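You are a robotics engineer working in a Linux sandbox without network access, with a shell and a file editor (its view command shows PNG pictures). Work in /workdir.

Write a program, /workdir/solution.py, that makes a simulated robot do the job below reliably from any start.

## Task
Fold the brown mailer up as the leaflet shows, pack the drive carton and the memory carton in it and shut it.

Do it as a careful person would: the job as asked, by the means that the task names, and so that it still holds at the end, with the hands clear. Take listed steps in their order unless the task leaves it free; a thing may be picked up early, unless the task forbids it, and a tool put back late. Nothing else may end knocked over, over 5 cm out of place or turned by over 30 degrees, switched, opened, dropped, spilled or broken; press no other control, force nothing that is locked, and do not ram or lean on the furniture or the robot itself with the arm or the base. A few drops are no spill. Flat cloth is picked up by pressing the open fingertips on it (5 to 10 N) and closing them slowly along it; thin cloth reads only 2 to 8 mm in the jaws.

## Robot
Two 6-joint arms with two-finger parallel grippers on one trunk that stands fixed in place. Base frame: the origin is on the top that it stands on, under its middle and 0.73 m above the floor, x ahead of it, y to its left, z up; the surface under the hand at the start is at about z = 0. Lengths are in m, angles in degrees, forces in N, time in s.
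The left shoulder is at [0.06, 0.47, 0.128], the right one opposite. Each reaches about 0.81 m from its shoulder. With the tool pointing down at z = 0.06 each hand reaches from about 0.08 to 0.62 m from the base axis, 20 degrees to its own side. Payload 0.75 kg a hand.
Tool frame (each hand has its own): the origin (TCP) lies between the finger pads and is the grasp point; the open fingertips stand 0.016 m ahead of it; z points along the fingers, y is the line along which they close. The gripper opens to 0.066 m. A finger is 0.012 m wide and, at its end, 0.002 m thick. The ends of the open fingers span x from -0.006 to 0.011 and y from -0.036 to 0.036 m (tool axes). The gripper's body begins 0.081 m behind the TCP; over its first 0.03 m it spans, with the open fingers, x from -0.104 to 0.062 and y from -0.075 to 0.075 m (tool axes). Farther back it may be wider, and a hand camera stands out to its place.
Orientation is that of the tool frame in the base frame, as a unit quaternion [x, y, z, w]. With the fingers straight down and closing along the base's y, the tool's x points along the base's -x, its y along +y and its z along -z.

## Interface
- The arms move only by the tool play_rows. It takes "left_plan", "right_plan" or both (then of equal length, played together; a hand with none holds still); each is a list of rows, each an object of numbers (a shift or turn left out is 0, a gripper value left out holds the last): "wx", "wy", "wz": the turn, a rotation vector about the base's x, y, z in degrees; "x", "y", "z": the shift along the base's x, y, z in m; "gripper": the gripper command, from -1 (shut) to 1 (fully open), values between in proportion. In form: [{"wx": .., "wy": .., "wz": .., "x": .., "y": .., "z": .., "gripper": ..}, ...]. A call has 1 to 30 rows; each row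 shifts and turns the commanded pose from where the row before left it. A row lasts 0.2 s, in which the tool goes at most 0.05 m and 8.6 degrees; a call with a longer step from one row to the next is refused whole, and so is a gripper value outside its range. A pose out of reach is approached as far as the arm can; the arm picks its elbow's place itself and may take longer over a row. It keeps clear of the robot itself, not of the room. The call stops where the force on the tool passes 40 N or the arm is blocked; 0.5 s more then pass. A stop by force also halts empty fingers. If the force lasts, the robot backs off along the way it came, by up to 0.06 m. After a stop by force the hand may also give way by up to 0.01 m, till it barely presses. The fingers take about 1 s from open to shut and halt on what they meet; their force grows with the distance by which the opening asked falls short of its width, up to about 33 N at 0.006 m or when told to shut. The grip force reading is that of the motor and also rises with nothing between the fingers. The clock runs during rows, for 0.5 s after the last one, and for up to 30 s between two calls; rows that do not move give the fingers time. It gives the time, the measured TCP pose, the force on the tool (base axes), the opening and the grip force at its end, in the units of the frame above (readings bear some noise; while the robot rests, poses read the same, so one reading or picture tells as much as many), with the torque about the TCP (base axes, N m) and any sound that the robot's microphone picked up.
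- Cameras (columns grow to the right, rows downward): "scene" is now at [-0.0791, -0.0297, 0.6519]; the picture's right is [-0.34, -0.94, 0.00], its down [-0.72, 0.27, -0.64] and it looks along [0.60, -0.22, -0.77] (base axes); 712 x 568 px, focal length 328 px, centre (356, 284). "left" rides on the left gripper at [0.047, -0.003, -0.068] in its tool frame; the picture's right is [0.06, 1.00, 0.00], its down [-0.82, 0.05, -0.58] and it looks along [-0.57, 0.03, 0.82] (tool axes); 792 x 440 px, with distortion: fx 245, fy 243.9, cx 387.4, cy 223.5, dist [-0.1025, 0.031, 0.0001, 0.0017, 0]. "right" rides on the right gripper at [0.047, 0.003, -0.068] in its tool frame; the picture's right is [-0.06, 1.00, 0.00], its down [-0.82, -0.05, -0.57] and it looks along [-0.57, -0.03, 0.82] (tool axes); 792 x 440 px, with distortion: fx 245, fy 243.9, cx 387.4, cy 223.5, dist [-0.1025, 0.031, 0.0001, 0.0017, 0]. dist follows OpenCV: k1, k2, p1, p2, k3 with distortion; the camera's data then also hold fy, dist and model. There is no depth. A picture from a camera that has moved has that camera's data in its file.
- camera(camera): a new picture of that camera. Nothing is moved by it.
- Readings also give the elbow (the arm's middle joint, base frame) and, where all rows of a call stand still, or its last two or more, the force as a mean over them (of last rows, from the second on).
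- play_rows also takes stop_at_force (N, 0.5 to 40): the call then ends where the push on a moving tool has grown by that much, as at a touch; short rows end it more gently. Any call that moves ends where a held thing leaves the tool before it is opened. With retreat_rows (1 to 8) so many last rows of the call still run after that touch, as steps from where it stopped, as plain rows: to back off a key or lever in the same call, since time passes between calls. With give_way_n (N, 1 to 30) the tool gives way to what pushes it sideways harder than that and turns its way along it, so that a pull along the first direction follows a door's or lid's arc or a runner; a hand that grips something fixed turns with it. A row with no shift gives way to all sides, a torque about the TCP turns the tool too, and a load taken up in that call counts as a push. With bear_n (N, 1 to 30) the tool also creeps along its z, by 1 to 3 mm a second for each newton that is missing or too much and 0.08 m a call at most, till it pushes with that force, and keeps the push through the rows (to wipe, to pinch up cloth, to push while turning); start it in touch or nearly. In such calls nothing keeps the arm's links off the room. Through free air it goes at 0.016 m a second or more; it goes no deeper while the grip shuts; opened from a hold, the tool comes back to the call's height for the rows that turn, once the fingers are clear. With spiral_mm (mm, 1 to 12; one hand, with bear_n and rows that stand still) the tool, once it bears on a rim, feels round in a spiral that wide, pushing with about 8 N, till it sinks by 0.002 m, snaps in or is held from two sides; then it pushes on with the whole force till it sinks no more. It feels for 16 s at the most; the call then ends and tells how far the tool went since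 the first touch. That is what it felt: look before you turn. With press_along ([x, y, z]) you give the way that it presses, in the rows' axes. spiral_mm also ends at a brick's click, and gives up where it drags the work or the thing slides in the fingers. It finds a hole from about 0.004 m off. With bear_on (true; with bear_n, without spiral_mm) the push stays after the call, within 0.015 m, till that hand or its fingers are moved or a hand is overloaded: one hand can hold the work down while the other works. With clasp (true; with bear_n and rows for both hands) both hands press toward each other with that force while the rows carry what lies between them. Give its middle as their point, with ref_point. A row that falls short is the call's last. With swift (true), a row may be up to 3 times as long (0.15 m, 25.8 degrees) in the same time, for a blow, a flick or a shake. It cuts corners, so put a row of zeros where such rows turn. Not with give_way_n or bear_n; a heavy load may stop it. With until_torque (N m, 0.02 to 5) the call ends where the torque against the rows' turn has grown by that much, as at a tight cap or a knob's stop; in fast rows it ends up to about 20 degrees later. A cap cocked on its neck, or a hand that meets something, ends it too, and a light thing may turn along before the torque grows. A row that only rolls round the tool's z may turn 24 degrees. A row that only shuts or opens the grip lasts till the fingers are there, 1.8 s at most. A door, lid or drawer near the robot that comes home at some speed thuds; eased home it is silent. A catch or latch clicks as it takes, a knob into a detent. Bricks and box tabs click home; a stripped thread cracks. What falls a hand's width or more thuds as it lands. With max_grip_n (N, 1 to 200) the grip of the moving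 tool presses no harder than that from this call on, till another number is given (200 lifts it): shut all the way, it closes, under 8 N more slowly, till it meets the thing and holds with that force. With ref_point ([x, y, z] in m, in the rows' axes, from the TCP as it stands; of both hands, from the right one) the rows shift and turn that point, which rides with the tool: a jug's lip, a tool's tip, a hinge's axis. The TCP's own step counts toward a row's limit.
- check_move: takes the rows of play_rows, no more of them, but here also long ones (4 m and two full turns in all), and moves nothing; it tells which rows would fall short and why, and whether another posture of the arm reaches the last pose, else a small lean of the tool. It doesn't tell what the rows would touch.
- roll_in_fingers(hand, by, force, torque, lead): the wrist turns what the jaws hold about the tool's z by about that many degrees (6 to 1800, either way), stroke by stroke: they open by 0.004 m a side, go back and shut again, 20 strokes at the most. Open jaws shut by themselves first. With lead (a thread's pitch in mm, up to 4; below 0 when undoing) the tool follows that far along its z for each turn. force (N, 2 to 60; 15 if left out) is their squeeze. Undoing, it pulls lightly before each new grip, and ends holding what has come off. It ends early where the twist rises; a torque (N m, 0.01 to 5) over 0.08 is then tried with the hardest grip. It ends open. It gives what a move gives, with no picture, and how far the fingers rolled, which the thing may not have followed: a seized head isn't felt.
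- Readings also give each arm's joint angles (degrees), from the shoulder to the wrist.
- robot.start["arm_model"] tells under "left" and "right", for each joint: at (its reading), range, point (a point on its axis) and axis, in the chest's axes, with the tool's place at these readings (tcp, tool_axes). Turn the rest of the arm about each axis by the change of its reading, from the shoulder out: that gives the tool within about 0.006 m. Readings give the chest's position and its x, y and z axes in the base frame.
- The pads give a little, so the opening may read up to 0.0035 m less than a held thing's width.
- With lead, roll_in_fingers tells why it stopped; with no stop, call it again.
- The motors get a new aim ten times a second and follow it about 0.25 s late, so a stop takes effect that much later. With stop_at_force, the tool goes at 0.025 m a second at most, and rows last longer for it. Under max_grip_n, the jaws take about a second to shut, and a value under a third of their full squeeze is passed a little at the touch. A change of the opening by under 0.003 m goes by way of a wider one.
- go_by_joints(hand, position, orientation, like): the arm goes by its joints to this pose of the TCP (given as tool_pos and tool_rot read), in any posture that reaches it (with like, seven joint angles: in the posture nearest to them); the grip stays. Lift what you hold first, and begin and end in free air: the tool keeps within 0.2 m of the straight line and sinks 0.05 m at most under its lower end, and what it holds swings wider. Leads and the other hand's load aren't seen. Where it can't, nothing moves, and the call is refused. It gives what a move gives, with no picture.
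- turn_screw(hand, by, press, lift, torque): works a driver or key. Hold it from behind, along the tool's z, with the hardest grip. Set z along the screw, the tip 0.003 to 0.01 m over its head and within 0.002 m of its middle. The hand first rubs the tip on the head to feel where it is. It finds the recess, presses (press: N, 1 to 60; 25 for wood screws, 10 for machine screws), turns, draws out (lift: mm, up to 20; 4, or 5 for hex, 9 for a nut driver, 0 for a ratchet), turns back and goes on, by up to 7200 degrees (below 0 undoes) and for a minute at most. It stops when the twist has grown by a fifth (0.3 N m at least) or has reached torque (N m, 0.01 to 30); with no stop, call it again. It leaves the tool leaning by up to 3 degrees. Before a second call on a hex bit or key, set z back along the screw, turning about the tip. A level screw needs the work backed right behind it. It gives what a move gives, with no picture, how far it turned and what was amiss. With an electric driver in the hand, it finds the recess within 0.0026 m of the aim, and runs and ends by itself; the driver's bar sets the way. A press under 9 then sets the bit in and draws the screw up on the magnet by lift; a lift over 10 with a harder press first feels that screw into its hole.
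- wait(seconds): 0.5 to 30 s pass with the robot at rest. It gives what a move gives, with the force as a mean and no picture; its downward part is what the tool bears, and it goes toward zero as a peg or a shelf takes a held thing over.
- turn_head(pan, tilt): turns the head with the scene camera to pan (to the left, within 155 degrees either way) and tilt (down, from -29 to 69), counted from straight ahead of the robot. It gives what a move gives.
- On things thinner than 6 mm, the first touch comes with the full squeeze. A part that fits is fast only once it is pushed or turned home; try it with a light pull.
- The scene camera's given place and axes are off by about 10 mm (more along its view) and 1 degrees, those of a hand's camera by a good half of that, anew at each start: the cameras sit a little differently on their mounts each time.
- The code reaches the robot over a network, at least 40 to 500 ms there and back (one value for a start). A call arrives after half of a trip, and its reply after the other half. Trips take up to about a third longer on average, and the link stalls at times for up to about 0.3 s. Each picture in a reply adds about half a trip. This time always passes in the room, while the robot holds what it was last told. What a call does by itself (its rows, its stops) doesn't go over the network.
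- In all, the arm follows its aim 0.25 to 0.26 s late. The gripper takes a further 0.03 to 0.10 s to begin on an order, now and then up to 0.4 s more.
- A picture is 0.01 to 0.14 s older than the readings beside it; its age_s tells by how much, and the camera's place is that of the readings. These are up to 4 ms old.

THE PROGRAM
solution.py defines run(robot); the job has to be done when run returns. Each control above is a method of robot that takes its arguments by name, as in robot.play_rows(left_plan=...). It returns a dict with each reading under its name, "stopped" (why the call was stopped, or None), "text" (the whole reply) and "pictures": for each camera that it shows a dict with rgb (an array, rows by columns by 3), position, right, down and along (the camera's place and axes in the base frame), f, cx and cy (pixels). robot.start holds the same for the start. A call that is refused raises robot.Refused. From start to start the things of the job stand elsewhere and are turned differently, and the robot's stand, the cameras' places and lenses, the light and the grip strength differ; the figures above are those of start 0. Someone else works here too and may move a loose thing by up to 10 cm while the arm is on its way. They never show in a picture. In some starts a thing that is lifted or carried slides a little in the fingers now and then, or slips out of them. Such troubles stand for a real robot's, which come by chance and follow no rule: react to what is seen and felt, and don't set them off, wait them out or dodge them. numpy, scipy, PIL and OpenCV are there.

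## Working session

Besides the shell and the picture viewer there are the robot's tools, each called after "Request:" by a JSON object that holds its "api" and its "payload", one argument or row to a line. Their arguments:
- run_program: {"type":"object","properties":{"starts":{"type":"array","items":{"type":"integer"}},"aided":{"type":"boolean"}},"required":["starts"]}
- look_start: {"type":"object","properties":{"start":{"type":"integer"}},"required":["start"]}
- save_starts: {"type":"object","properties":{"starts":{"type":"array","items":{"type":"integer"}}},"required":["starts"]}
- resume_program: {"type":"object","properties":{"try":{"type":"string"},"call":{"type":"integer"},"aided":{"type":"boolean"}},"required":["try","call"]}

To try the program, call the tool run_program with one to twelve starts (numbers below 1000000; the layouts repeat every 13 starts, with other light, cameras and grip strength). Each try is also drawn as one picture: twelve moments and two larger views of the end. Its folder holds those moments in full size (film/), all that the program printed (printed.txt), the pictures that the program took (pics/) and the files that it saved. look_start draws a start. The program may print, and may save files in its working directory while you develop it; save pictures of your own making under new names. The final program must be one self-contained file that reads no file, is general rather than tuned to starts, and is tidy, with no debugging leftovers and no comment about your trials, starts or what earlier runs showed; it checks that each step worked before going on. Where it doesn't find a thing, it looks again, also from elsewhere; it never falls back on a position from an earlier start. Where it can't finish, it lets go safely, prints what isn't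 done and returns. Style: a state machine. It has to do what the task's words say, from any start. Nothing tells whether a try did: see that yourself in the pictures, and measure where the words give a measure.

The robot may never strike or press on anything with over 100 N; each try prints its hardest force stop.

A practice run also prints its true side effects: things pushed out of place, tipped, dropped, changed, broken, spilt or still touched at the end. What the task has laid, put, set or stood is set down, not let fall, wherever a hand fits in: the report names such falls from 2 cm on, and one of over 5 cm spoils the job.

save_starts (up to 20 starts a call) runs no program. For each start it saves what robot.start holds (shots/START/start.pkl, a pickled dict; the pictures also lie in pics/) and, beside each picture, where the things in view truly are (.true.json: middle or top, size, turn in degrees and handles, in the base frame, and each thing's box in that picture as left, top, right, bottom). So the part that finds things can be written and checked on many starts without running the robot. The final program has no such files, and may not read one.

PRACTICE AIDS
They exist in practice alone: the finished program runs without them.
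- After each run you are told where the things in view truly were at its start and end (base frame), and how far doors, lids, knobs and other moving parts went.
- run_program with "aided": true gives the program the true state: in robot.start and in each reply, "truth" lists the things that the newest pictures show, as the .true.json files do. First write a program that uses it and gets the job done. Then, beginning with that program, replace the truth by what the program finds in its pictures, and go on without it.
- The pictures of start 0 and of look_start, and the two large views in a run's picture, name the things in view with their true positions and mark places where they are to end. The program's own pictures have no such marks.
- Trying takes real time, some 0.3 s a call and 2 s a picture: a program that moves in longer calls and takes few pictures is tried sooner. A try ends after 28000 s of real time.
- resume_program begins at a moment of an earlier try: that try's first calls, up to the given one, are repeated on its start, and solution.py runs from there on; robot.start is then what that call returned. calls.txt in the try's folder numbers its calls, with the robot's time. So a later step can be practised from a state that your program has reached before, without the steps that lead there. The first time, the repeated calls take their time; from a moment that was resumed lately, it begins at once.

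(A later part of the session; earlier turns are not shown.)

```bash
cd /workdir && cat src/blank.py src/dev.py
```

```text
# ---------------------------------------------------------------- the mailer
# Box frame: origin under the middle of the floor, x toward the front wall, y to the left.
# Its measures are in mm and degrees. A side is +1 (left) or -1 (right).

def panels():
    """Each panel of the flat blank: the panel it hangs on, its crease's axis and place, and its
    outline, which runs from one end of that crease round to the other."""
    def mirrored(half):
        return half + [(x, -y) for x, y in reversed(half)]

    table = {
        "floor": (None, X, (0, 0), mirrored([(-59, 98), (59, 98)])),
        "front": ("floor", -Y, (59, 0), mirrored([(59, 95), (122, 95)])),
        "back": ("floor", Y, (-59, 0), mirrored([(-59, 95), (-122, 95)])),
        "lid": ("back", Y, (-122, 0), mirrored([(-122, 86.8), (-236.3, 86.8)])),
        "flap": ("lid", Y, (-236.3, 0), mirrored([(-236.3, 82), (-276, 82), (-289, 77), (-294, 64)])),
    }
    ear = [(61, 95), (61, 149), (105, 149), (120, 124), (120, 95)]
    wing = [(-123, 86.8), (-132, 111), (-147, 127), (-168, 141), (-212, 141), (-230, 86.8)]
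    for side in (1, -1):
        for name, parent, crease, outline in (
                ("front ear", "front", 95, ear),
                ("back ear", "back", 95, [(-x, y) for x, y in ear]),
                ("wing", "lid", 86.8, wing),
                ("outer", "floor", 98, [(-59, 98), (-59, 161), (59, 161), (59, 98)]),
                ("top", ("outer", side), 161, [(-57, 161), (-57, 168), (57, 168), (57, 161)]),
                ("inner", ("top", side), 168, [(-56, 168), (-54, 231), (54, 231), (56, 168)])):
            table[name, side] = (parent, side * X, (0, side * crease), [(x, side * y) for x, y in outline])
    return table


PANELS = panels()
CREASES = [name for name in PANELS if name != "floor"]
HALF = 1.5      # half the card's thickness


def folded(name, angles):
    """Carries a panel from the flat blank to where the creases' angles put it."""
    parent, axis, crease, _ = PANELS[name]
    own = turn(axis, angles.get(name, 0), np.array([*crease, HALF]) / 1000)
    return own if parent is None else folded(parent, angles) @ own


def box_of(shape):
    """The box frame of a shape: a dict with the creases' angles, the place (x, y, yaw) that the floor
    would have if it lay on the table, and how it is tipped (tilt, roll, lift) about its back crease."""
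    crease = np.array([-59, 0, HALF]) / 1000
    return (on_table(shape["x"] / 1000, shape["y"] / 1000, shape["yaw"]) @ pose((0, 0, shape.get("lift", 0) / 1000))
            @ turn(X, shape.get("roll", 0), crease) @ turn(-Y, shape.get("tilt", 0), crease))


def frames_of(shape):
    """Where each panel of a shape is, in the base frame."""
    frames = {"floor": box_of(shape)}
    for name in CREASES:
        parent, axis, crease, _ = PANELS[name]
        frames[name] = frames[parent] @ turn(axis, shape.get(name, 0), np.array([*crease, HALF]) / 1000)
    return np.array(list(frames.values()))


def pieces():
    """The blank's cut edges and creases in short pieces: panel, middle, direction, way out of the panel."""
    rows = []
    for index, (name, (_, _, _, outline)) in enumerate(PANELS.items()):
        corners = np.array(outline, float)
        children = [PANELS[child][3] for child in CREASES if PANELS[child][0] == name]
        for number, (a, b) in enumerate(zip(corners, np.roll(corners, -1, axis=0))):
            length = np.linalg.norm(b - a)
            along = (b - a) / length
            out = np.array([along[1], -along[0]])
            out *= np.sign(out @ (a - corners.mean(0)))
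            own_crease = number == len(corners) - 1 and name != "floor"
            if length < 10 or any(abs((child[0] - a) @ out) + abs((child[-1] - a) @ out) < 1 for child in children):
                continue
            count = round(length / 11)
            rows += [(index, [*(a + (b - a) * (step + 0.5) / count), HALF], [*along, 0], [*out, 0], own_crease)
                     for step in range(count)]
    panel, middle, along, out, crease = map(np.array, zip(*rows))
    return panel, middle / 1000, along, out, crease


PIECE_PANEL, PIECE_MIDDLE, PIECE_ALONG, PIECE_OUT, PIECE_IS_CREASE = pieces()


def edges_seen(shape, eye):
    """The pieces that an eye sees of a shape, and where each shows on its panel."""
    frames = frames_of(shape)
    eyes = np.einsum("pji,pj->pi", frames[:, :3, :3], eye - frames[:, :3, 3])
    sight = eyes[PIECE_PANEL] - PIECE_MIDDLE
    on_face = PIECE_IS_CREASE | ((sight * PIECE_OUT).sum(1) < 0)
    spots = PIECE_MIDDLE + np.outer(on_face * np.sign(sight[:, 2]), Z) * HALF / 1000
    points = np.einsum("nij,nj->ni", frames[PIECE_PANEL, :3, :3], spots) + frames[PIECE_PANEL, :3, 3]
    seen = np.ones(len(points), bool)
    for index, (frame, local_eye, panel) in enumerate(zip(frames, eyes, PANELS.values())):
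        local = (points - frame[:3, 3]) @ frame[:3, :3]
        share = (HALF / 1000 - local[:, 2]) / (local_eye[2] - local[:, 2] + 1e-9)
        hit = (local + share[:, None] * (local_eye - local))[:, :2] * 1000
        corners = np.array(panel[3], float)
        sides = np.roll(corners, -1, axis=0) - corners
        inward = sides[:, 0] * (hit[:, None, 1] - corners[:, 1]) - sides[:, 1] * (hit[:, None, 0] - corners[:, 0])
        inside = (inward > 0).all(1) | (inward < 0).all(1)
        behind = (share * np.linalg.norm(local_eye - local, axis=1) > 0.003) & (share < 1)
        seen &= ~(inside & behind & (PIECE_PANEL != index))
    return np.flatnonzero(seen), spots[seen]


# ---------------------------------------------------------------- DEV ONLY
import pickle, os, sys, glob, time, inspect, copy
np.set_printoptions(precision=1, suppress=True, linewidth=200)
LOG = open('log.txt', 'w'); DRY = 'dry' in os.getcwd(); VERBOSE = set()
def log(*a): LOG.write(" ".join(map(str, a)) + "\n"); LOG.flush()
NAMES = {'front wall': 'front', 'back wall': 'back', 'lid': 'lid', 'tuck flap': 'flap'}
for w, sd in (('left', -1), ('right', 1)):
    for a, b in (('inner wall', 'inner'), ('wall top', 'top'), ('outer wall', 'outer'), ('front ear', 'front ear'), ('back ear', 'back ear'), ('lid wing', 'wing')): NAMES[w + ' ' + a] = (b, sd)
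def short(k): return {'front': 'F', 'back': 'B', 'lid': 'Lid', 'flap': 'Flap'}.get(k, k) if isinstance(k, str) else 'rl'[k[1] > 0] + '.' + {'inner': 'in', 'outer': 'S', 'front ear': 'fe', 'back ear': 'be', 'wing': 'w'}.get(k[0], k[0])
def true_shape(truth):
    d = {t['name']: t for t in truth}; s = {NAMES[n[13:]]: t['now'] for n, t in d.items() if n[13:] in NAMES}
    if 'brown mailer' in d:
        m = d['brown mailer']; yaw = m['yaw'] - 90; ax = [t['axis'] for n, t in d.items() if n[13:] in ('front wall', 'back wall', 'lid', 'tuck flap')]; s['roll'] = 0
        if ax: a = np.array(ax[0]) * np.sign(ax[0][1]); yaw = np.degrees(np.arctan2(-a[0], a[1])); s['roll'] = np.degrees(np.arcsin(a[2]))
        s.update(x=0, y=0, lift=0, yaw=yaw, tilt=m['tilt']); o = (np.array(m['centre']) - apply(box_of(s), (0, 0, .0015))) * 1e3; s.update(x=o[0], y=o[1], lift=o[2])
    return s
def where():
    f = [x for x in inspect.stack(0) if x.frame.f_locals.get('self').__class__.__name__ == 'DevJob' and x.lineno < DEV_LINE and x.function not in ('look', 'approach', 'carry', 'stroke', 'lean', 'tip', 'park', 'step', 'run')]
    return '%s+%d' % (f[0].function, f[0].lineno - f[0].frame.f_code.co_firstlineno) if f else '?'
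DEV_LINE = inspect.currentframe().f_lineno
class DevRig(Rig):
    n = 0; grips = {}; truth = []; depth = 0; job = None; clock = 0
    def call(self, name, **a):
        r = Rig.call(self, name, **a); self.n += 1; self.clock = r.get('clock', self.clock); self.grips = {h: r.get(h + '_grasp_force', self.grips.get(h, 0)) for h in HANDS}
        if name == 'camera' and r.get('truth'): self.truth = r['truth'] if a['camera'] == 'scene' else self.truth + r['truth']
        s = [l for l in r['text'].split('\n') if 'heard' in l or 'reach' in l or 'backed' in l]
        if r['stopped'] or s: log(self.n, '!!', where(), re.sub(r'\(the readings[^)]*\)|; the commanded pose is now the measured one', '', r['stopped'] or '')[:230], [l[:70] for l in s], *([np.array(r[h + '_wrist_force']) for h in HANDS] if r['stopped'] else []))
        return r
    def move(self, paths, *a, **k):
        self.depth += 1
        try: r = Rig.move(self, paths, *a, **k)
        finally: self.depth -= 1
        if not self.depth: self.report({*paths, *(k.get('grip') or {})})
        return r
    def place(self, paths, *a, **k):
        self.depth += 1
        try: Rig.place(self, paths, *a, **k)
        finally: self.depth -= 1; self.report(paths)
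    def report(self, hands):
        inv = np.linalg.inv(self.job.box); out = []
        for h in sorted({*hands, *([self.job.holder] if self.job.holder and self.job.state in VERBOSE else [])}):
            a = self.arms[h]; p = apply(inv @ a.tool, TIP) * 1e3; g = apply(inv @ a.goal, TIP) * 1e3; I = lambda v: str(np.round(v).astype(int))
            out += [h[0].upper() + I(p), 'e' + I(p - g), *(['r' + I(np.degrees(spin_of(a.tool[:3, :3] @ a.goal[:3, :3].T)) @ self.job.box[:3, :3])] if h == self.job.holder else []), 'F' + I(a.force @ self.job.box[:3, :3]), 'o%.1f' % (a.opening * 1e3) + ('/%.0f' % self.grips.get(h, 0) if .001 < a.opening < .012 else '')] + ([I(np.degrees(a.joints))] if DRY else [])
        log(self.n, 'mv', where(), *out)
        if self.job.state in VERBOSE and not DRY:
            self.call('camera', camera='scene'); T = true_shape(self.truth); log(self.n, '   true', brief(T), *['%s=%.0f' % (short(k), T[k]) for k in CREASES if k in T and abs(T[k] - self.job.told.get(k, 0)) > 1.5]); self.job.told.update(T)
def brief(s): return '(%.0f %.0f y%.1f t%.0f l%.0f r%.0f)' % tuple(s.get(k, 0) for k in ('x', 'y', 'yaw', 'tilt', 'lift', 'roll'))
_Rig = Rig
class DevJob(Job):
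    state = ''; gauge = np.eye(4)
    def __init__(self, robot):
        Job.__init__(self, robot); self.rig.__class__ = DevRig; self.rig.job = self; self.told = {}
    def step(self, state):
        self.state = state; log(self.rig.n, '==', state, 'clock %.0f' % self.rig.clock); self.save(); nxt = Job.step(self, state)
        if state == 'survey' and not DRY:
            T = true_shape(self.rig.truth); log('cal', *[np.degrees(a.offset) for a in self.arms.values()], brief(self.shape), brief(T))
            if 'x' in T: self.gauge = self.box @ np.linalg.inv(box_of({**T, 'lift': 0, 'tilt': 0, 'roll': 0}))
        if nxt in getattr(self, 'until', ()): self.state = nxt; self.save(); log(self.rig.n, '== until', nxt); return 'done'
        return nxt
    def look(self, spread, expect=None, hands=(), scan=None, **k):
        if DRY:
            self.shape.update(expect or {}); self.fit = 1
            for n in scan or {}:
                if n not in (expect or {}): self.shape[n] = 23
            return 0
        guess = {**self.shape, **(expect or {})}
        seen = []; view = Eyes.view.__get__(self.eyes); self.eyes.view = lambda n: (seen.append(view(n)), seen[-1])[1]
        try: return Job.look(self, spread, expect, hands, scan, **k)
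        finally:
            del self.eyes.view; T = true_shape(self.rig.truth); S = self.shape; out = []
            if 'x' in T: e = np.linalg.inv(self.gauge @ box_of(T)) @ self.box; out = ['err', (apply(e, (0, 0, .03)) * 1e3 - [0, 0, 30]).round().astype(int), np.degrees(spin_of(e[:3, :3])).round().astype(int)]
            log(self.rig.n, 'look', where(), 'fit %.2f' % self.fit, brief(S), *out, *['%s=%s/%.0f' % (short(k), '%.0f' % T[k] if k in T else '?', S.get(k, 0)) for k in CREASES if k in (scan or {}) or k in T and (abs(T[k] - self.told.get(k, 0)) > 2.5 or k in spread and abs(T[k] - S.get(k, 0)) > 4)])
            self.told.update(T); pickle.dump(dict(holder=self.holder and (self.held_panel, self.grasp, self.arms[self.holder].tool), cameras=[v.camera for v in seen], guess=guess, spread=spread, scan=scan, hands=hands, shape=S, true=T, gauge=self.gauge, errors=self.eyes.errors, mounts=self.eyes.mounts, offsets={h: a.offset for h, a in self.arms.items()}, joints={h: a.read_joints for h, a in self.arms.items()}, where=where()), open('look_%03d.pkl' % self.rig.n, 'wb'))
    def save(self):
        d = lambda o, *no: {k: v for k, v in o.__dict__.items() if k not in no}
        pickle.dump((d(self, 'rig', 'arms', 'eyes', 'until'), d(self.rig, 'robot', 'arms', 'job'), {h: d(a) for h, a in self.arms.items()}, d(self.eyes, 'rig')), open('ck_%s.pkl' % self.rig.n, 'wb'))
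    @classmethod
    def load(cls, robot, run, tag):
        def make(c, d): o = c.__new__(c); o.__dict__.update(d); return o
        j, r, arms, e = pickle.load(open(glob.glob('/workdir/runs/%s/ck_%s.pkl' % (run, tag))[0], 'rb'))
        self = make(cls, j); self.rig = make(DevRig, r); self.rig.robot = robot; self.rig.job = self; self.arms = self.rig.arms = {h: make(Arm, a) for h, a in arms.items()}; self.eyes = make(Eyes, e); self.eyes.rig = self.rig
        return self
def go(robot, run=None, tag=None, until=(), verbose=()):
    if not DRY and robot.start.get('clock', 0) > 0:
        def off(f):
            j, r, arms, e = pickle.load(open(f, 'rb'))
            return abs(r.get('clock', 0) - robot.start['clock']) / 3 + sum(np.linalg.norm(arms[h]['reading'][:3, 3] - robot.start[h + '_tool_pos']) for h in HANDS) * 1e3
        f = min(sorted(glob.glob('/workdir/runs/%s*/ck_*.pkl' % (run or '')), reverse=True), key=off); run, tag = f.split('/')[-2], f.split('_')[-1][:-4]; log('resumed', run, tag, 'off %.1f' % off(f))
    VERBOSE.update(verbose); job = DevJob.load(robot, run, tag) if run else DevJob(robot); job.until = until
    try: job.run(job.state or 'survey')
    finally: log(job.rig.n, '== end clock %.0f' % job.rig.clock)
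    return job
_print = print
def print(*a): log('PRINT', *a); _print(*a)
```

```bash
cd /workdir && cat src/see.py
```

```text
# ---------------------------------------------------------------- seeing

WAYS = 12      # so many directions of edges are told apart


@lru_cache(maxsize=None)
def edge_filters(size, width):
    """Spectra of filters, one for each direction: the real part answers to a line, the other to a step."""
    v, u = np.meshgrid(*(np.fft.fftfreq(count, width / count) for count in size), indexing="ij")
    filters = []
    for angle in np.arange(WAYS) * np.pi / WAYS:
        along, across = u * np.cos(angle) + v * np.sin(angle), v * np.cos(angle) - u * np.sin(angle)
        bell = np.exp(-np.minimum(across ** 2 / 2 + along ** 2 / 12, 50))
        step, line = bell * np.sin(1.6 * across), bell * np.cos(1.6 * across)
        step -= 0.5 * bell * across * (step * across).sum() / (bell * across ** 2).sum()
        line -= bell * line.sum() / bell.sum()
        filters.append(fft2(np.complex64(line / np.abs(line).sum() + 1j * step / np.abs(step).sum())))
    return filters


def camera_of(picture):
    axes = np.c_[picture["right"], picture["down"], picture["along"]]
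    return pose(picture["position"], Rotation.from_matrix(axes).as_matrix())


class View:
    """A picture, with maps of how well an edge of card in each direction would explain each pixel."""

    def __init__(self, picture):
        self.picture, self.rgb = picture, picture["rgb"]
        self.given = self.camera = camera_of(picture)
        logs = np.log(self.rgb.astype(np.float32) + 6)
        light, warmth = (logs[..., 0] + logs[..., 1]) / 2, logs[..., 0] - logs[..., 2]
        soft_light, soft_warmth = cv2.GaussianBlur(light, (0, 0), 1), cv2.GaussianBlur(warmth, (0, 0), 1)
        warm = soft_warmth > 0.55 * np.percentile(soft_warmth, 85)
        dark = soft_light < np.median(light[warm]) - np.where(warm, 1.1, 0.55)
        hidden = cv2.dilate(cv2.morphologyEx(np.uint8(dark), cv2.MORPH_OPEN, np.ones((3, 3))), np.ones((9, 9))) > 0
        bare = cv2.dilate(np.uint8(warm), np.ones((3, 3))) == 0
        width = 1.7 if "dist" in picture else 1.2
        size = tuple(next_fast_len(count) for count in light.shape)
        light, warmth = fft2(light, size), fft2(warmth, size)
        energy = np.array([np.sqrt(np.abs(ifft2(light * fine)) ** 2 + ifft2(warmth * coarse).imag ** 2)
                           for fine, coarse in zip(edge_filters(size, width), edge_filters(size, 1.7 * width))])
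        energy = energy[:, :warm.shape[0], :warm.shape[1]]
        self.hidden = np.pad(hidden[5:-5, 5:-5], 5, constant_values=True)
        usual = np.median(energy[:, ::3, ::3][:, (warm & ~self.hidden)[::3, ::3]])
        self.energy = np.uint8(np.minimum(energy * (8 / usual * ~(self.hidden | bare)).astype(np.float32), 255))
        self.maps = {}

    def worth(self, blur):
        """Log odds of an edge within so many pixels, in 64ths and from -2 on."""
        if blur not in self.maps:
            odds = np.uint8(128 + 64 * np.log(np.clip(np.arange(256) / (16 + 0.8 * blur), 0.6, 4)))
            layers = [cv2.LUT(cv2.dilate(layer, np.ones((blur // 2 * 2 + 1,) * 2)), odds) for layer in self.energy]
            self.maps[blur] = np.array([cv2.GaussianBlur(np.where(self.hidden, np.uint8(128), layer), (0, 0), 0.5 + 0.6 * blur)
                                        for layer in layers])
        return self.maps[blur]

    def project(self, points):
        """Pixels of points given in the camera's frame."""
        picture = self.picture
        depth = np.maximum(points[..., 2], 1e-3)
        x, y = points[..., 0] / depth, points[..., 1] / depth
        if "dist" in picture:
            k1, k2, p1, p2 = map(float, picture["dist"][:4])
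            square = x * x + y * y
            radial = 1 + k1 * square + k2 * square ** 2
            x, y = (x * radial + 2 * p1 * x * y + p2 * (square + 2 * x * x),
                    y * radial + 2 * p2 * x * y + p1 * (square + 2 * y * y))
        return np.stack([picture["f"] * x + picture["cx"], picture.get("fy", picture["f"]) * y + picture["cy"]], -1)

    def on_level(self, pixels, height):
        """Where on a level plane the pixels lie; far away for those above the horizon."""
        picture = self.picture
        lens = np.array([[picture["f"], 0, picture["cx"]], [0, picture.get("fy", picture["f"]), picture["cy"]], [0, 0, 1]])
        rays = cv2.undistortPoints(pixels[:, None], lens, np.array(picture.get("dist", np.zeros(5)), float))[:, 0]
        rays = np.c_[rays, np.ones(len(rays))] @ self.camera[:3, :3].T
        return self.camera[:2, 3] + rays[:, :2] * (height - self.camera[2, 3]) / np.minimum(rays[:, 2:], -1e-3)


class Sketch:
    """The edges that one view should show, and how they move with the unknowns."""

    def __init__(self, view, models, steps):
        """models: the shape and the camera's pose as they stand, then after a step in each unknown."""
        self.view = view
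        shape, camera = models[0]
        seen, spots = edges_seen(shape, camera[:3, 3])

        def in_camera(frames, camera, spots):
            frames = (np.linalg.inv(camera) @ frames)[PIECE_PANEL[seen]]
            return np.einsum("nij,nj->ni", frames[:, :3, :3], spots) + frames[:, :3, 3]

        frames = frames_of(shape)
        points = in_camera(frames, camera, spots)
        pixels = view.project(points)
        along = view.project(in_camera(frames, camera, spots + 0.005 * PIECE_ALONG[seen])) - pixels
        length = np.linalg.norm(along, axis=1)
        size = np.array(view.rgb.shape[1::-1])
        keep = (points[:, 2] > 0.03) & (length > 0.8) & (np.abs(pixels - size / 2) < size / 2 + 30).all(1)
        moved = [in_camera(frames if other is shape else frames_of(other), eye, spots) for other, eye in models[1:]]
        self.slopes = np.float32((np.reshape(moved, (len(moved), len(points), 3)) - points)[:, keep] / steps)
        self.points, self.panels = np.float32(points[keep]), PIECE_PANEL[seen][keep]
        along = along[keep] / length[keep, None]
        self.across = along[:, ::-1] * [-1, 1]
        self.ways = np.round(np.arctan2(along[:, 1], along[:, 0]) / np.pi * WAYS).astype(int) % WAYS
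        beside, ahead = (np.abs(pixels[keep] @ way.T - (pixels[keep] * way).sum(1)) for way in (self.across, along))
        self.shares = 1 / np.float32((beside < 2.5) & (ahead < 1.1 * length[keep]) & (np.abs(along @ along.T) > 0.95)).sum(1)

    def pixels(self, changes):
        return self.view.project(self.points + np.tensordot(np.float32(changes), self.slopes, 1))

    def worth(self, changes, blur):
        """How well each piece fits the picture after each of the changes; pieces that coincide share their worth."""
        maps = self.view.worth(blur)
        u, v = np.moveaxis(np.clip(self.pixels(changes) + 0.5, 0, np.float32(maps.shape[:0:-1]) - 1).astype(int), -1, 0)
        return (maps[self.ways, v, u] / np.float32(64) - 2) * self.shares

    def nearest_edges(self, reach):
        """For each piece the strongest edge within reach, in pixels across it, and a weight for it."""
        offsets = np.arange(-reach - 1, reach + 1.1)
        spots = self.view.project(self.points)[:, None] + offsets[:, None] * self.across[:, None]
        profile = np.zeros(spots.shape[:2])
        for way in set(self.ways):
            u, v = np.moveaxis(spots[self.ways == way], -1, 0)
            profile[self.ways == way] = map_coordinates(self.view.energy[way], [v, u], float, order=1) / 8
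        low, peak, high = profile[:, :-2], profile[:, 1:-1], profile[:, 2:]
        is_peak = (peak >= low) & (peak >= high) & (np.minimum(low, high) > 0)
        best = np.arange(len(peak)), (is_peak * np.minimum(peak, 8) / (1 + (offsets[1:-1] / reach) ** 2)).argmax(1)
        low, peak, high = low[best], peak[best], high[best]
        shift = offsets[1:-1][best[1]] + 0.5 * (low - high) / np.minimum(low - 2 * peak + high, -1e-6)
        return shift * is_peak[best], is_peak[best] * np.clip((peak - 1.5) / 3, 0, 1)


def sketches(views, model, values):
    """model(values) gives the shape and the camera's pose for each view; values count standard deviations."""
    step = 0.02
    models = [model(values)] + [model(values + step * unit) for unit in np.eye(len(values))]
    return [Sketch(view, [each[index] for each in models], step) for index, view in enumerate(views)]


def linearised(misfits, values):
    """The misfits at some values, and how they grow with each."""
    here = misfits(values)
    return here, np.transpose([misfits(values + 0.1 * unit) - here for unit in np.eye(len(values))]) / 0.1


def no_misfits(_):
    return np.zeros(0)


def search(views, model, values, blurs, width=1.0, misfits=no_misfits, count=1500):
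    """Evolves a crowd of guesses toward the values that fit the pictures best."""
    random = np.random.default_rng(0)
    scatter = width * np.eye(len(values))
    for blur in blurs:
        drawn, origin = sketches(views, model, values), values
        here, growth = linearised(misfits, values)
        for _ in range(3):
            crowd = values + random.standard_normal((count, len(values))) @ scatter
            worth = sum(sketch.worth(crowd - origin, blur).sum(1) for sketch in drawn) - (crowd ** 2).sum(1)
            worth -= ((here + (crowd - origin) @ growth.T) ** 2).sum(1)
            best = crowd[np.argsort(-worth)[:count // 40]]
            weights = np.log(len(best) + 1) - np.log(np.arange(len(best)) + 1)
            values = weights @ best / weights.sum()
            spread = np.cov((best - values).T).reshape(scatter.shape)
            scatter = np.linalg.cholesky(0.75 * spread + 0.25 * scatter.T @ scatter).T
    return values


def refine(views, model, values, reaches=(3, 2, 2), misfits=no_misfits):
    """Draws the model onto the nearest edges."""
    for reach in reaches:
        slopes, shifts, weights = [], [], []
        for sketch in sketches(views, model, values):
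            shift, weight = sketch.nearest_edges(reach)
            moves = sketch.pixels(0.1 * np.eye(len(values))) - sketch.view.project(sketch.points)
            slopes.append((moves * sketch.across).sum(2).T / 0.1)
            shifts.append(shift)
            weights.append(weight)
        slopes, shifts, weights = map(np.concatenate, (slopes, shifts, weights))
        here, growth = linearised(misfits, values)
        change = np.zeros(len(values))
        for _ in range(8):
            trust = 0.5 * weights / (1 + ((shifts - slopes @ change) / (0.4 * reach)) ** 2)
            normal = slopes.T @ (trust[:, None] * slopes) + growth.T @ growth + np.eye(len(values))
            change = np.linalg.solve(normal, slopes.T @ (trust * shifts) - growth.T @ here - values)
        values = values + change
    return values


def evidence(views, shape, blur=0):
    """The log odds that the views show a shape."""
    return sum(Sketch(view, [(shape, view.camera)], 1).worth(np.zeros(0), blur).sum() for view in views)


def agreement(views, shape):
    """About 1 where the views show the shape, and near 0 where they do not."""
    drawn = [Sketch(view, [(shape, view.camera)], 1) for view in views]
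    count = sum(sketch.shares[sketch.worth(np.zeros(0), 0) != 0].sum() for sketch in drawn)
    return evidence(views, shape) / max(count, 35)


def fit_shape(views, shape, spread, doubts=no_misfits):
    """The shape near the given one that fits the views, and a score for it. Spread tells how far each
    measure may be off; doubts gives a shape's misfits with what else is known, in standard deviations."""
    def varied(values):
        return {**shape, **{name: shape.get(name, 0) + value * spread[name] for name, value in zip(spread, values)}}

    def model(values):
        other = varied(values)
        return [(other, view.camera) for view in views]

    def misfits(values):
        return doubts(varied(values))

    start = least_squares(lambda values: np.r_[values, misfits(values)], np.zeros(len(spread)), ftol=0.01).x
    fits = [refine(views, model, values, misfits=misfits)
            for values in (start, search(views, model, start, (7, 4, 3, 2), 1.3, misfits), search(views, model, start, (3, 2), 0.7, misfits))]
    scores = [evidence(views, varied(values)) - (np.r_[values, misfits(values)] ** 2).sum() for values in fits]
    return varied(fits[np.argmax(scores)]), max(scores)


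def hunt_shape(views, shape, reach, swing):
    """The likeliest places of a shape anywhere within reach (mm) and swing (degrees) of the given one."""
    steps = np.arange(-reach, reach + 1, 7.0)
    shifts = np.array([(x, y) for x in steps for y in steps])
    found = []
    for yaw in shape["yaw"] + np.arange(-swing, swing + 1, 3.0):
        turned = {**shape, "yaw": yaw}
        models = [turned, {**turned, "x": shape["x"] + 1}, {**turned, "y": shape["y"] + 1}]
        worth = sum(Sketch(view, [(each, view.camera) for each in models], 1).worth(shifts, 3).sum(1) for view in views)
        x, y = shifts[worth.argmax()]
        found.append((worth.max(), {**turned, "x": shape["x"] + x, "y": shape["y"] + y}))
    return [each for _, each in sorted(found, key=lambda pair: -pair[0])[:3]]


def find_carton(view, carton, heights):
    """The frame of a carton's foot, x along it, from its colour; None if the view does not show it whole."""
    hue, saturation, value = np.moveaxis(cv2.cvtColor(cv2.GaussianBlur(view.rgb, (0, 0), 0.8), cv2.COLOR_RGB2HSV), -1, 0)
    mask = np.uint8((np.abs(hue.astype(int) - carton.hue) < 20) & (saturation > 95) & (value > 35))
    v, u = np.nonzero(cv2.morphologyEx(mask, cv2.MORPH_OPEN, np.ones((2, 2))))
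    if len(u) < 40:
        return None
    points = view.on_level(np.c_[u, v] - 0.5, heights + carton.height / 2000)
    points = points[np.linalg.norm(points - [0.25, -0.1], axis=1) < 0.5]
    for reach in (0.1, 0.075):
        if len(points) < 40:
            return None
        points = points[np.linalg.norm(points - np.median(points, 0), axis=1) < reach]
    middle, size, yaw = cv2.minAreaRect(np.float32(points * 1000))
    if not (-6 < max(size) - carton.length < 22 and -8 < min(size) - carton.width < 22):
        return None
    return pose((0, 0, heights)) @ on_table(*np.divide(middle, 1000), yaw + 90 * (size[1] > size[0]))


def nudge(values, shift, degrees):
    """A small move, from six values that count so many mm and degrees."""
    return pose(values[:3] * shift / 1000, spin(np.radians(values[3:6] * degrees)))


def fingertip_corners(views):
    """Pixels of the two corners of each open fingertip."""
    light = np.median([view.rgb.max(2) for view in views], 0).astype(np.float32)
    light = cv2.resize(light, None, fx=4, fy=4)[400:1040, 800:2340]
    dark = np.uint8(light < np.mean(np.percentile(light, [10, 70])))
    fingers = sorted(cv2.findContours(dark, cv2.RETR_EXTERNAL, cv2.CHAIN_APPROX_NONE)[0], key=cv2.contourArea)[-2:]
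    if len(fingers) < 2:
        raise Failed("the fingertips do not show in the hand's pictures")
    corners = []
    for finger, inward in zip(sorted(fingers, key=lambda finger: finger[:, 0, 0].mean()), (1, -1)):
        finger = finger[:, 0] + [800, 400]
        corners += [finger[np.argmax(finger @ [0.45 * inward, -1])], finger[np.argmax(finger @ [inward, 0.1])]]
    return (np.array(corners) + 0.5) / 4 - 0.5


class Eyes:
    """The three cameras, and what is known of their errors."""
    FINGERTIPS = np.array([(x, y, 0.016) for y in (-0.033, 0.033) for x in (0.008, -0.002)])

    def __init__(self, rig):
        self.rig = rig
        self.mounts = {hand: np.linalg.inv(arm.reading) @ camera_of(rig.robot.start["pictures"][hand])
                       for hand, arm in rig.arms.items()}
        self.errors = {name: np.eye(4) for name in ("scene", *HANDS)}

    def view(self, name):
        view = View(self.rig.call("camera", camera=name)["pictures"][name])
        view.name = name
        if name in HANDS:
            arm = self.rig.arms[name]
            view.joints = arm.solve(view.given @ np.linalg.inv(self.mounts[name]), arm.read_joints)
        view.camera = self.camera(view, {hand: arm.offset for hand, arm in self.rig.arms.items()}, self.errors)
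        return view

    def camera(self, view, offsets, errors):
        if view.name not in HANDS:
            return view.given @ errors[view.name]
        tool = self.rig.arms[view.name].chain(view.joints + offsets[view.name])[0]
        return tool @ self.mounts[view.name] @ errors[view.name]

    def calibrate(self, views, blank):
        """Finds the errors of joints and cameras from views of the flat blank, and gives its place."""
        def unpack(values):
            shape = {name: blank[name] + value * size for name, value, size in zip(("x", "y", "yaw"), values, (12, 12, 2))}
            offsets = {hand: np.radians(part * [1, 1, 1, 2, 2, 3.5]) for hand, part in zip(HANDS, values[3:15].reshape(2, 6))}
            errors = {name: nudge(part, size, size / 9) for name, part, size in zip(self.errors, values[15:].reshape(3, 6), (9, 5, 5))}
            return shape, offsets, errors

        def model(values):
            shape, offsets, errors = unpack(values)
            return [(shape, self.camera(view, offsets, errors)) for view in views]

        def fingertip_misses(values):
            errors = unpack(values)[2]
            return np.ravel([view.project(apply(np.linalg.inv(self.mounts[hand] @ errors[hand]), self.FINGERTIPS)) - pixels
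                             for hand, (view, pixels) in fingertips.items()])

        def misses(values):
            apart = [np.linalg.inv(found) @ np.linalg.inv(box_of(shape)) @ camera for found, (shape, camera) in zip(alone, model(values))]
            return np.r_[np.ravel([np.r_[each[:3, 3] / 0.002, spin_of(each[:3, :3]) / 0.007] for each in apart]),
                         fingertip_misses(values), values / 2]

        by_hand = {hand: [view for view in views if view.name == hand] for hand in HANDS}
        fingertips = {hand: (own[0], fingertip_corners(own)) for hand, own in by_hand.items()}
        alone = [np.linalg.inv(box_of(blank)) @ self.register(view, blank) for view in views]
        values = least_squares(misses, np.zeros(33), loss="cauchy", f_scale=2, ftol=1e-3).x
        values = refine(views, model, values, (5, 3, 2, 2), lambda values: 2.5 * fingertip_misses(values))
        shape, offsets, self.errors = unpack(values)
        for hand, arm in self.rig.arms.items():
            arm.offset = offsets[hand]
            arm.aim = arm.joints
        for view in views:
            view.camera = self.camera(view, offsets, self.errors)
        return shape

    @staticmethod
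    def register(view, shape):
        """Where the camera must be for one view to show the shape."""
        blurs, degrees = ((20, 12, 7, 4), 2.5) if view.name in HANDS else ((5, 3), 0.7)

        def model(values):
            return [(shape, view.camera @ nudge(values, 9, degrees))]

        values = refine([view], model, search([view], model, np.zeros(6), blurs))
        view.maps.clear()
        return model(values)[0][1]
```

```bash
cd /workdir && cat runs/085_start12/log.txt | sed -E 's/  */ /g; s/\[ /[/g' | cut -c1-330 | head -150
```

```text
0 == survey clock 0
1 mv survey+2 L[2 246 198] e[-3 1 8] F[11 -10 7] o66.0 R[4 -327 189] e[-1 -2 -1] F[10 7 6] o65.8
4 mv survey+16 L[-36 111 149] e[-6 1 -1] F[2 1 7] o66.0 R[-33 -190 146] e[-3 0 -4] F[1 0 7] o65.8
7 mv survey+16 L[39 59 95] e[-1 -1 -5] F[-12 16 -5] o66.0 R[39 -137 101] e[-1 3 1] F[-11 -12 -4] o65.8
10 mv survey+16 L[94 189 144] e[4 -1 4] F[-17 5 -4] o66.0 R[92 -270 142] e[2 0 2] F[-15 -4 -3] o65.8
13 mv survey+16 L[79 185 138] e[-1 5 -2] F[16 -5 0] o66.0 R[78 -261 137] e[-2 -1 -3] F[13 4 -1] o65.8
16 mv survey+16 L[-116 47 156] e[-6 -3 6] F[-3 13 -4] o66.0 R[-112 -127 156] e[-2 3 6] F[-2 -12 -4] o65.8
19 mv survey+16 L[-45 123 110] e[-10 -2 0] F[2 -1 6] o66.0 R[-38 -204 113] e[-3 1 3] F[1 0 4] o65.8
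22 mv survey+18 L[18 255 187] e[13 10 -3] F[-7 5 -9] o66.0 R[10 -330 191] e[5 -5 1] F[-2 -1 -8] o65.8
cal [1. 0.1 0. -1.7 0.2 0.2] [0.1 0.4 -0.2 -0.9 2.3 2.5] (210 15 y12.7 t0 l0 r0) (215 14 y13.3 t0 l0 r-0)
22 == align clock 45
23 look align+8 fit 1.12 (211 15 y12.7 t0 l0 r0) err [0 0 0] [0 0 0]
25 mv align+13 L[0 84 25] e[0 0 0] F[-3 13 2] o0.1 R[-1 -85 23] e[-1 -1 -2] F[-1 -1 -8] o0.0
26 look align+13 fit 1.12 (210 15 y12.8 t0 l0 r0) err [0 0 0] [0 0 0]
27 mv align+15 L[-1 84 7] e[-1 0 9] F[1 7 25] o0.1 R[0 -83 5] e[0 1 7] F[0 -5 18] o0.0
28 !! align+16 stopped in row 3 (right hand): the force on the tool passed its limit at 40 N [] [-3.3 10.3 0.8] [5.9 11. -0.3]
29 mv align+16 L[60 115 7] e[3 -12 9] F[0 -14 9] o0.1 R[68 -38 6] e[2 2 8] F[-13 -12 8] o0.1
30 mv align+17 L[60 123 15] e[3 -4 -10] F[-2 2 -11] o0.1 R[68 -42 22] e[2 -2 -3] F[-1 -1 -9] o0.0
31 look align+18 fit 1.17 (249 54 y13.2 t0 l0 r0) err [-1 0 0] [0 0 0]
31 == lift_ear clock 86
32 mv lift_ear+5 L[87 169 82] e[-3 -1 2] F[-10 10 -3] o66.0 R[-41 -61 60] e[-1 -1 0] F[12 12 -3] o0.0
33 mv lift_ear+7 L[96 127 64] e[0 0 0] F[-11 10 -2] o66.0 R[-34 40 36] e[1 0 6] F[-10 -14 0] o0.0
34 mv lift_ear+9 L[92 127 26] e[-2 1 0] F[2 -1 6] o66.0 R[-34 51 19] e[-1 1 -1] F[-9 -13 4] o0.0
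35 look lift_ear+9 fit 1.13 (249 54 y13.1 t0 l0 r0) err [-1 0 0] [0 0 0]
36 mv lift_ear+13 L[94 126 14] e[0 0 8] F[-1 6 25] o64.7 R[-33 50 3] e[0 5 18] F[1 0 20] o0.0
37 mv lift_ear+14 L[90 118 13] e[25 10 5] F[25 8 10] o66.2
38 mv lift_ear+15 L[83 104 56] e[23 5 4] F[11 10 -1] o66.1
39 mv lift_ear+17 L[106 128 50] e[4 -3 1] F[-7 6 0] o66.1 R[-32 44 12] e[1 -1 -8] F[-2 0 -9] o0.0
41 look lift_ear+19 fit 1.16 (250 55 y12.6 t0 l0 r0) err [-1 0 0] [0 0 0] l.fe=20/18
41 == raise_front clock 104
43 mv raise_front+9 L[105 130 24] e[0 -1 0] F[-12 7 3] o66.1 R[-2 -15 21] e[-2 0 1] F[9 14 -6] o0.0
44 mv raise_front+11 R[3 -17 3] e[3 3 18] F[1 0 15] o0.0
45 mv raise_front+12 L[89 75 22] e[2 2 -4] F[-11 13 3] o66.1
46 mv raise_front+13 L[88 100 8] e[0 0 -2] F[13 -12 0] o2.0/33
47 mv raise_front+15 L[57 100 29] e[5 3 -2] F[1 -3 2] o2.0/33
48 mv raise_front+16 L[73 99 27] e[5 3 -4] F[-3 4 -8] o1.9/33
49 mv raise_front+17 L[73 98 28] e[6 1 -3] F[0 -1 -8] o30.1
50 mv raise_front+18 L[44 107 90] e[5 0 -4] F[1 1 -12] o29.9
51 mv raise_front+19 R[2 -22 42] e[2 3 2] F[-2 1 -10] o0.0
52 mv raise_front+20 L[80 128 122] e[0 -2 2] F[-9 12 -6] o29.9 R[-45 -190 131] e[-5 0 1] F[9 10 -1] o0.0
53 look raise_front+21 fit 1.17 (253 55 y13.3 t0 l0 r0) err [0 0 0] [0 0 0] F=43/47 l.fe=44/44
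53 == grip_front clock 137
57 mv grip_front+4 L[85 70 62] e[-1 2 -1] F[-1 2 -11] o65.6
58 look grip_front+4 fit 1.16 (253 55 y13.3 t0 l0 r0) err [0 0 0] [0 0 0]
59 mv grip_front+5 L[87 43 22] e[1 -2 4] F[-6 12 3] o65.6
60 mv grip_front+6 L[63 40 31] e[6 -5 15] F[11 -13 6] o1.7/33
61 look grip_front+8 fit 1.16 (258 56 y13.1 t0 l0 r0) err [0 0 0] [0 0 0] F=91/90
61 == raise_back clock 151
62 mv raise_back+3 L[156 10 31] e[-3 -7 15] r[-1 0 0] F[-15 12 9] o2.0/33
63 look raise_back+4 fit 1.24 (350 57 y3.5 t0 l-0 r0) err [0 -1 -1] [0 0 0] F=88/89
64 mv raise_back+6 R[-112 -82 20] e[2 -2 0] F[-4 -11 4] o0.0
65 mv raise_back+7 R[-111 -80 7] e[1 2 19] F[-6 -10 29] o0.2
66 mv raise_back+8 L[25 53 108] e[8 4 1] r[0 0 1] F[17 -12 1] o2.1/32
67 mv raise_back+9 L[42 48 99] e[18 0 5] r[-1 -1 1] F[12 -8 -1] o1.8/33
68 mv raise_back+10 L[80 48 -2] e[22 0 -11] r[-1 -2 2] F[23 9 -2] o2.4/33
69 mv raise_back+11 R[37 -231 87] e[1 0 2] F[-4 12 -2] o0.2
70 mv raise_back+13 L[71 41 59] e[27 -8 -4] r[-2 -3 2] F[28 6 0] o3.0/33
71 mv raise_back+14 L[4 44 -129] e[3 -3 -2] r[0 0 1] F[3 11 10] o2.0/33
72 mv raise_back+15 L[27 44 -90] e[14 -5 6] r[0 -1 1] F[1 12 19] o2.1/32
73 mv raise_back+16 L[-4 47 31] e[8 -2 15] r[-2 -1 0] F[15 -11 8] o2.0/33
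74 look raise_back+17 fit 1.22 (312 62 y1.3 t0 l0 r0) err [0 -1 0] [0 0 0] F=93/93 B=42/42
74 == fold_ears clock 187
76 mv push_ear+12 R[79 -126 42] e[1 2 -1] F[-3 -2 -6] o0.2
78 mv push_ear+14 R[35 -63 37] e[-2 0 0] F[-14 -12 3] o0.2
79 mv push_ear+15 R[24 -168 50] e[-1 2 0] F[10 10 -6] o0.1
81 mv push_ear+12 R[-118 -127 14] e[-4 0 0] F[-17 -20 8] o0.1
84 mv push_ear+14 R[-73 -61 43] e[0 1 1] F[-1 -2 -8] o0.2
85 mv push_ear+15 R[-29 -168 54] e[-4 2 4] F[10 10 -7] o0.1
86 mv fold_ears+8 R[-1 -206 74] e[-1 -1 -1] F[4 4 -5] o65.4
88 look fold_ears+9 fit 1.23 (308 63 y1.3 t0 l0 r-0) err [0 -1 0] [0 0 0] B=35/34 r.fe=88/84 r.be=78/78
89 mv fold_ears+11 R[36 -250 117] e[-4 0 -3] F[9 7 -3] o0.0
89 == lay_back clock 225
90 mv lay_back+3 L[93 36 102] e[-1 -1 0] r[0 0 0] F[12 -12 0] o2.0/33
91 mv lay_back+4 L[32 37 82] e[2 -3 4] r[-1 1 -1] F[7 -4 4] o2.1/33
92 mv lay_back+5 L[53 38 16] e[13 -3 0] r[-1 -1 0] F[12 1 -1] o2.0/33
93 look lay_back+6 fit 1.24 (404 57 y1.7 t79 l-0 r1) err [-1 -1 1] [1 0 0] F=89/87 B=79/79
94 mv lay_back+8 L[60 40 28] e[16 -4 1] r[-2 -1 0] F[15 -4 0] o2.1/33
95 mv lay_back+9 L[64 40 29] e[16 -4 0] r[-2 -1 1] F[-3 5 2] o2.1/33
96 mv lay_back+9 L[64 39 26] e[22 -5 0] r[-2 -2 0] F[18 -4 -2] o2.2/33
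97 look lay_back+9 fit 1.26 (403 55 y1.6 t78 l-0 r0) err [0 -1 1] [1 0 0] F=84/81
97 == raise_side clock 241
98 mv raise_side+9 R[33 -201 -27] e[-2 -1 -2] F[6 0 -2] o0.0
99 mv raise_side+11 R[38 -106 83] e[1 0 -3] F[-1 -12 8] o0.0
100 mv raise_side+13 R[33 -174 73] e[-2 1 3] F[-1 10 -10] o0.0
101 look raise_side+14 fit 1.21 (403 55 y1.5 t78 l-0 r1) err [0 -1 1] [1 0 0] r.S=46/47
101 == roll_inner clock 251
103 mv roll_inner+6 R[-1 -192 44] e[0 0 1] F[8 1 1] o49.9
104 mv roll_inner+9 R[0 -118 63] e[1 2 -1] F[6 -12 5] o49.0
105 mv roll_inner+11 L[51 44 51] e[23 -3 0] r[-1 -2 0] F[22 -2 -2] o2.0/34
106 look roll_inner+11 fit 1.21 (404 60 y2.2 t88 l-1 r0) err [-1 0 0] [0 1 0] F=92/84 B=89/87 r.fe=91/90 r.be=90/90 r.S=90/89 r.top=5/4
107 mv roll_inner+12 R[-4 -76 58] e[0 1 -1] F[7 -21 8] o51.8
108 look roll_inner+13 fit 1.22 (405 63 y2.7 t89 l-1 r1) err [-1 0 1] [0 0 -1] F=92/87 r.top=66/66 r.in=25/17
109 !! roll_inner+14 stopped in row 6 (right hand): the held thing left the tool [] [0.5 1.3 0.8] [2. 6.9 -0.3]
110 !! roll_inner+14 stopped in row 5 (right hand): the held thing left the tool [] [0.1 0.8 1.4] [-0.2 -3.4 1.1]
111 mv roll_inner+14 R[-10 -78 28] e[1 3 -2] F[0 9 -1] o36.9
112 look roll_inner+15 fit 1.15 (414 78 y9.3 t89 l-1 r0) err [0 -1 1] [-1 2 -1] F=90/84 r.top=68/82 r.in=59/43
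116 mv roll_inner+16 R[-17 -86 13] e[0 3 1] F[2 11 1] o24.2
117 !! roll_inner+17 stopped in row 8 (right hand): the held thing left the tool [] [0.8 0.9 2.2] [-2.4 -8.2 0.5]
118 mv roll_inner+17 R[-16 -101 24] e[2 -6 -8] F[0 -1 2] o11.9/4
119 look roll_inner+18 fit 1.18 (412 74 y11.9 t91 l-0 r0) err [-1 -1 -1] [0 1 -1] F=90/84 r.top=69/78 r.in=109/100
120 mv seat_tabs+3 R[-16 -94 26] e[1 -6 -7] F[0 -4 4] o9.0/33
121 mv seat_tabs+4 R[-16 -94 26] e[1 -6 -7] F[0 -3 1] o9.5/12
122 mv seat_tabs+6 R[-17 -99 25] e[0 1 -2] F[5 -12 9] o23.5
123 !! seat_tabs+8 stopped in row 4 (right hand): the held thing left the tool [] [0.3 0.4 2.8] [-1.7 -12.2 2.4]
124 mv seat_tabs+8 R[-23 -100 22] e[-7 -6 -4] F[-6 16 -4] o19.8
124 == hand_over clock 304
128 mv hand_over+2 R[-8 -93 14] e[2 1 0] F[3 -8 3] o23.8
129 mv hand_over+3 R[-8 -94 15] e[2 1 1] F[4 -10 3] o8.5/33
130 mv hand_over+5 L[43 46 35] e[6 0 0] r[0 1 1] F[5 -4 0] o40.4
131 mv hand_over+6 L[40 95 97] e[0 2 -2] r[0 0 0] F[-10 -12 1] o40.4
132 mv hand_over+7 L[130 234 20] e[2 0 0] r[1 0 -1] F[-8 8 9] o40.4
133 look hand_over+9 fit 1.21 (406 77 y12.1 t91 l0 r1) err [-1 -1 0] [0 1 -1] F=83/82 r.top=74/80 r.in=106/100
134 mv hand_over+11 R[-46 -145 84] e[5 5 0] r[-1 -1 0] F[1 -9 17] o8.5/33
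135 look hand_over+12 fit 1.26 (310 2 y-0.1 t0 l1 r-0) err [1 0 -2] [0 1 0] B=87/86
135 == fold_ears clock 326
137 mv push_ear+12 L[-94 127 40] e[1 -1 0] F[-9 8 4] o0.0
138 mv push_ear+14 L[-43 62 40] e[-2 0 0] F[-10 12 3] o0.0
139 mv push_ear+15 L[-27 168 48] e[-2 -2 -2] F[13 -6 -6] o0.0
140 mv push_ear+12 L[84 130 41] e[-1 2 2] F[-13 9 2] o0.0
141 mv push_ear+14 L[42 64 39] e[-2 1 -2] F[-13 11 2] o0.0
142 mv push_ear+15 L[24 170 47] e[-1 0 -3] F[13 -8 -7] o0.0
143 mv fold_ears+8 L[-6 203 74] e[-6 -2 -1] F[12 -10 -2] o66.1
145 look fold_ears+9 fit 1.20 (310 2 y-0.4 t-0 l3 r-0) err [0 0 1] [0 1 0] B=83/83 l.fe=?/82 l.be=79/80 l.S=0/0
146 mv fold_ears+11 L[41 248 122] e[1 -2 2] F[-1 -1 -10] o0.1
146 == lay_back clock 356
147 mv lay_back+11 R[27 -99 48] e[-1 2 5] r[1 0 0] F[1 0 6] o8.5/33
148 look lay_back+12 fit 1.26 (401 -1 y-0.0 t85 l-1 r0) err [0 1 1] [0 0 0]
148 == raise_side clock 360
149 mv raise_side+9 L[33 202 -25] e[-2 2 0] F[6 -1 -3] o0.1
150 mv raise_side+11 L[34 109 83] e[-3 2 -3] F[-1 12 10] o0.1
151 mv raise_side+13 L[34 173 72] e[-1 -2 2] F[-1 -10 -12] o0.1
152 look raise_side+14 fit 1.25 (398 1 y1.8 t85 l-1 r-0) err [-1 1 1] [1 0 0] l.fe=78/87 l.S=41/42
152 == roll_inner clock 371
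154 mv roll_inner+6 L[-3 190 44] e[0 -2 2] F[5 9 6] o50.2
155 mv roll_inner+9 L[-5 117 66] e[-2 -4 3] F[7 13 2] o49.9
156 mv roll_inner+11 R[-10 -99 14] e[5 -1 1] r[0 0 0] F[8 -1 -1] o8.5/33
157 mv roll_inner+11 R[-10 -99 9] e[11 0 0] r[0 -1 -1] F[13 -2 2] o8.5/33
158 look roll_inner+11 fit 1.27 (401 -2 y0.4 t89 l-1 r0) err [-1 1 0] [0 0 1] B=89/88 l.fe=90/90 l.be=90/90 l.S=90/89 l.top=5/4
159 mv roll_inner+12 L[-7 78 59] e[-2 1 0] F[5 17 3] o50.6
160 look roll_inner+13 fit 1.25 (403 -2 y-0.9 t88 l-0 r-0) err [-1 1 1] [0 0 1] l.top=70/65 l.in=10/18
161 mv roll_inner+14 L[-10 81 30] e[2 -1 0] F[7 15 10] o36.9
162 look roll_inner+15 fit 1.17 (412 -8 y-5.6 t88 l-0 r1) err [0 2 2] [1 0 0] l.top=86/80 l.in=34/40 r.top=72/80 r.in=108/100
166 !! roll_inner+16 stopped in row 1 (left hand): the held thing left the tool [] [-1.1 2.4 0.3] [0.3 -4.4 0.5]
167 mv roll_inner+16 L[-16 87 10] e[2 -2 -2] F[-8 -17 0] o22.9
168 mv roll_inner+17 L[-15 95 26] e[3 1 -6] F[-4 -19 -8] o10.9/4
169 look roll_inner+18 fit 1.30 (405 -3 y-2.4 t88 l-0 r0) err [-2 -2 0] [-1 1 1] l.top=69/78 l.in=109/100 r.top=76/80 r.in=104/100
170 mv seat_tabs+3 L[-13 97 14] e[4 2 -4] F[-9 -17 -4] o8.6/31
171 mv seat_tabs+4 L[-13 97 14] e[4 2 -4] F[-8 -16 -3] o9.0/12
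172 mv seat_tabs+6 L[-7 100 16] e[6 -7 -1] F[1 8 7] o14.4
173 mv seat_tabs+8 L[-10 102 7] e[3 5 -7] F[-8 -14 -3] o20.5
```

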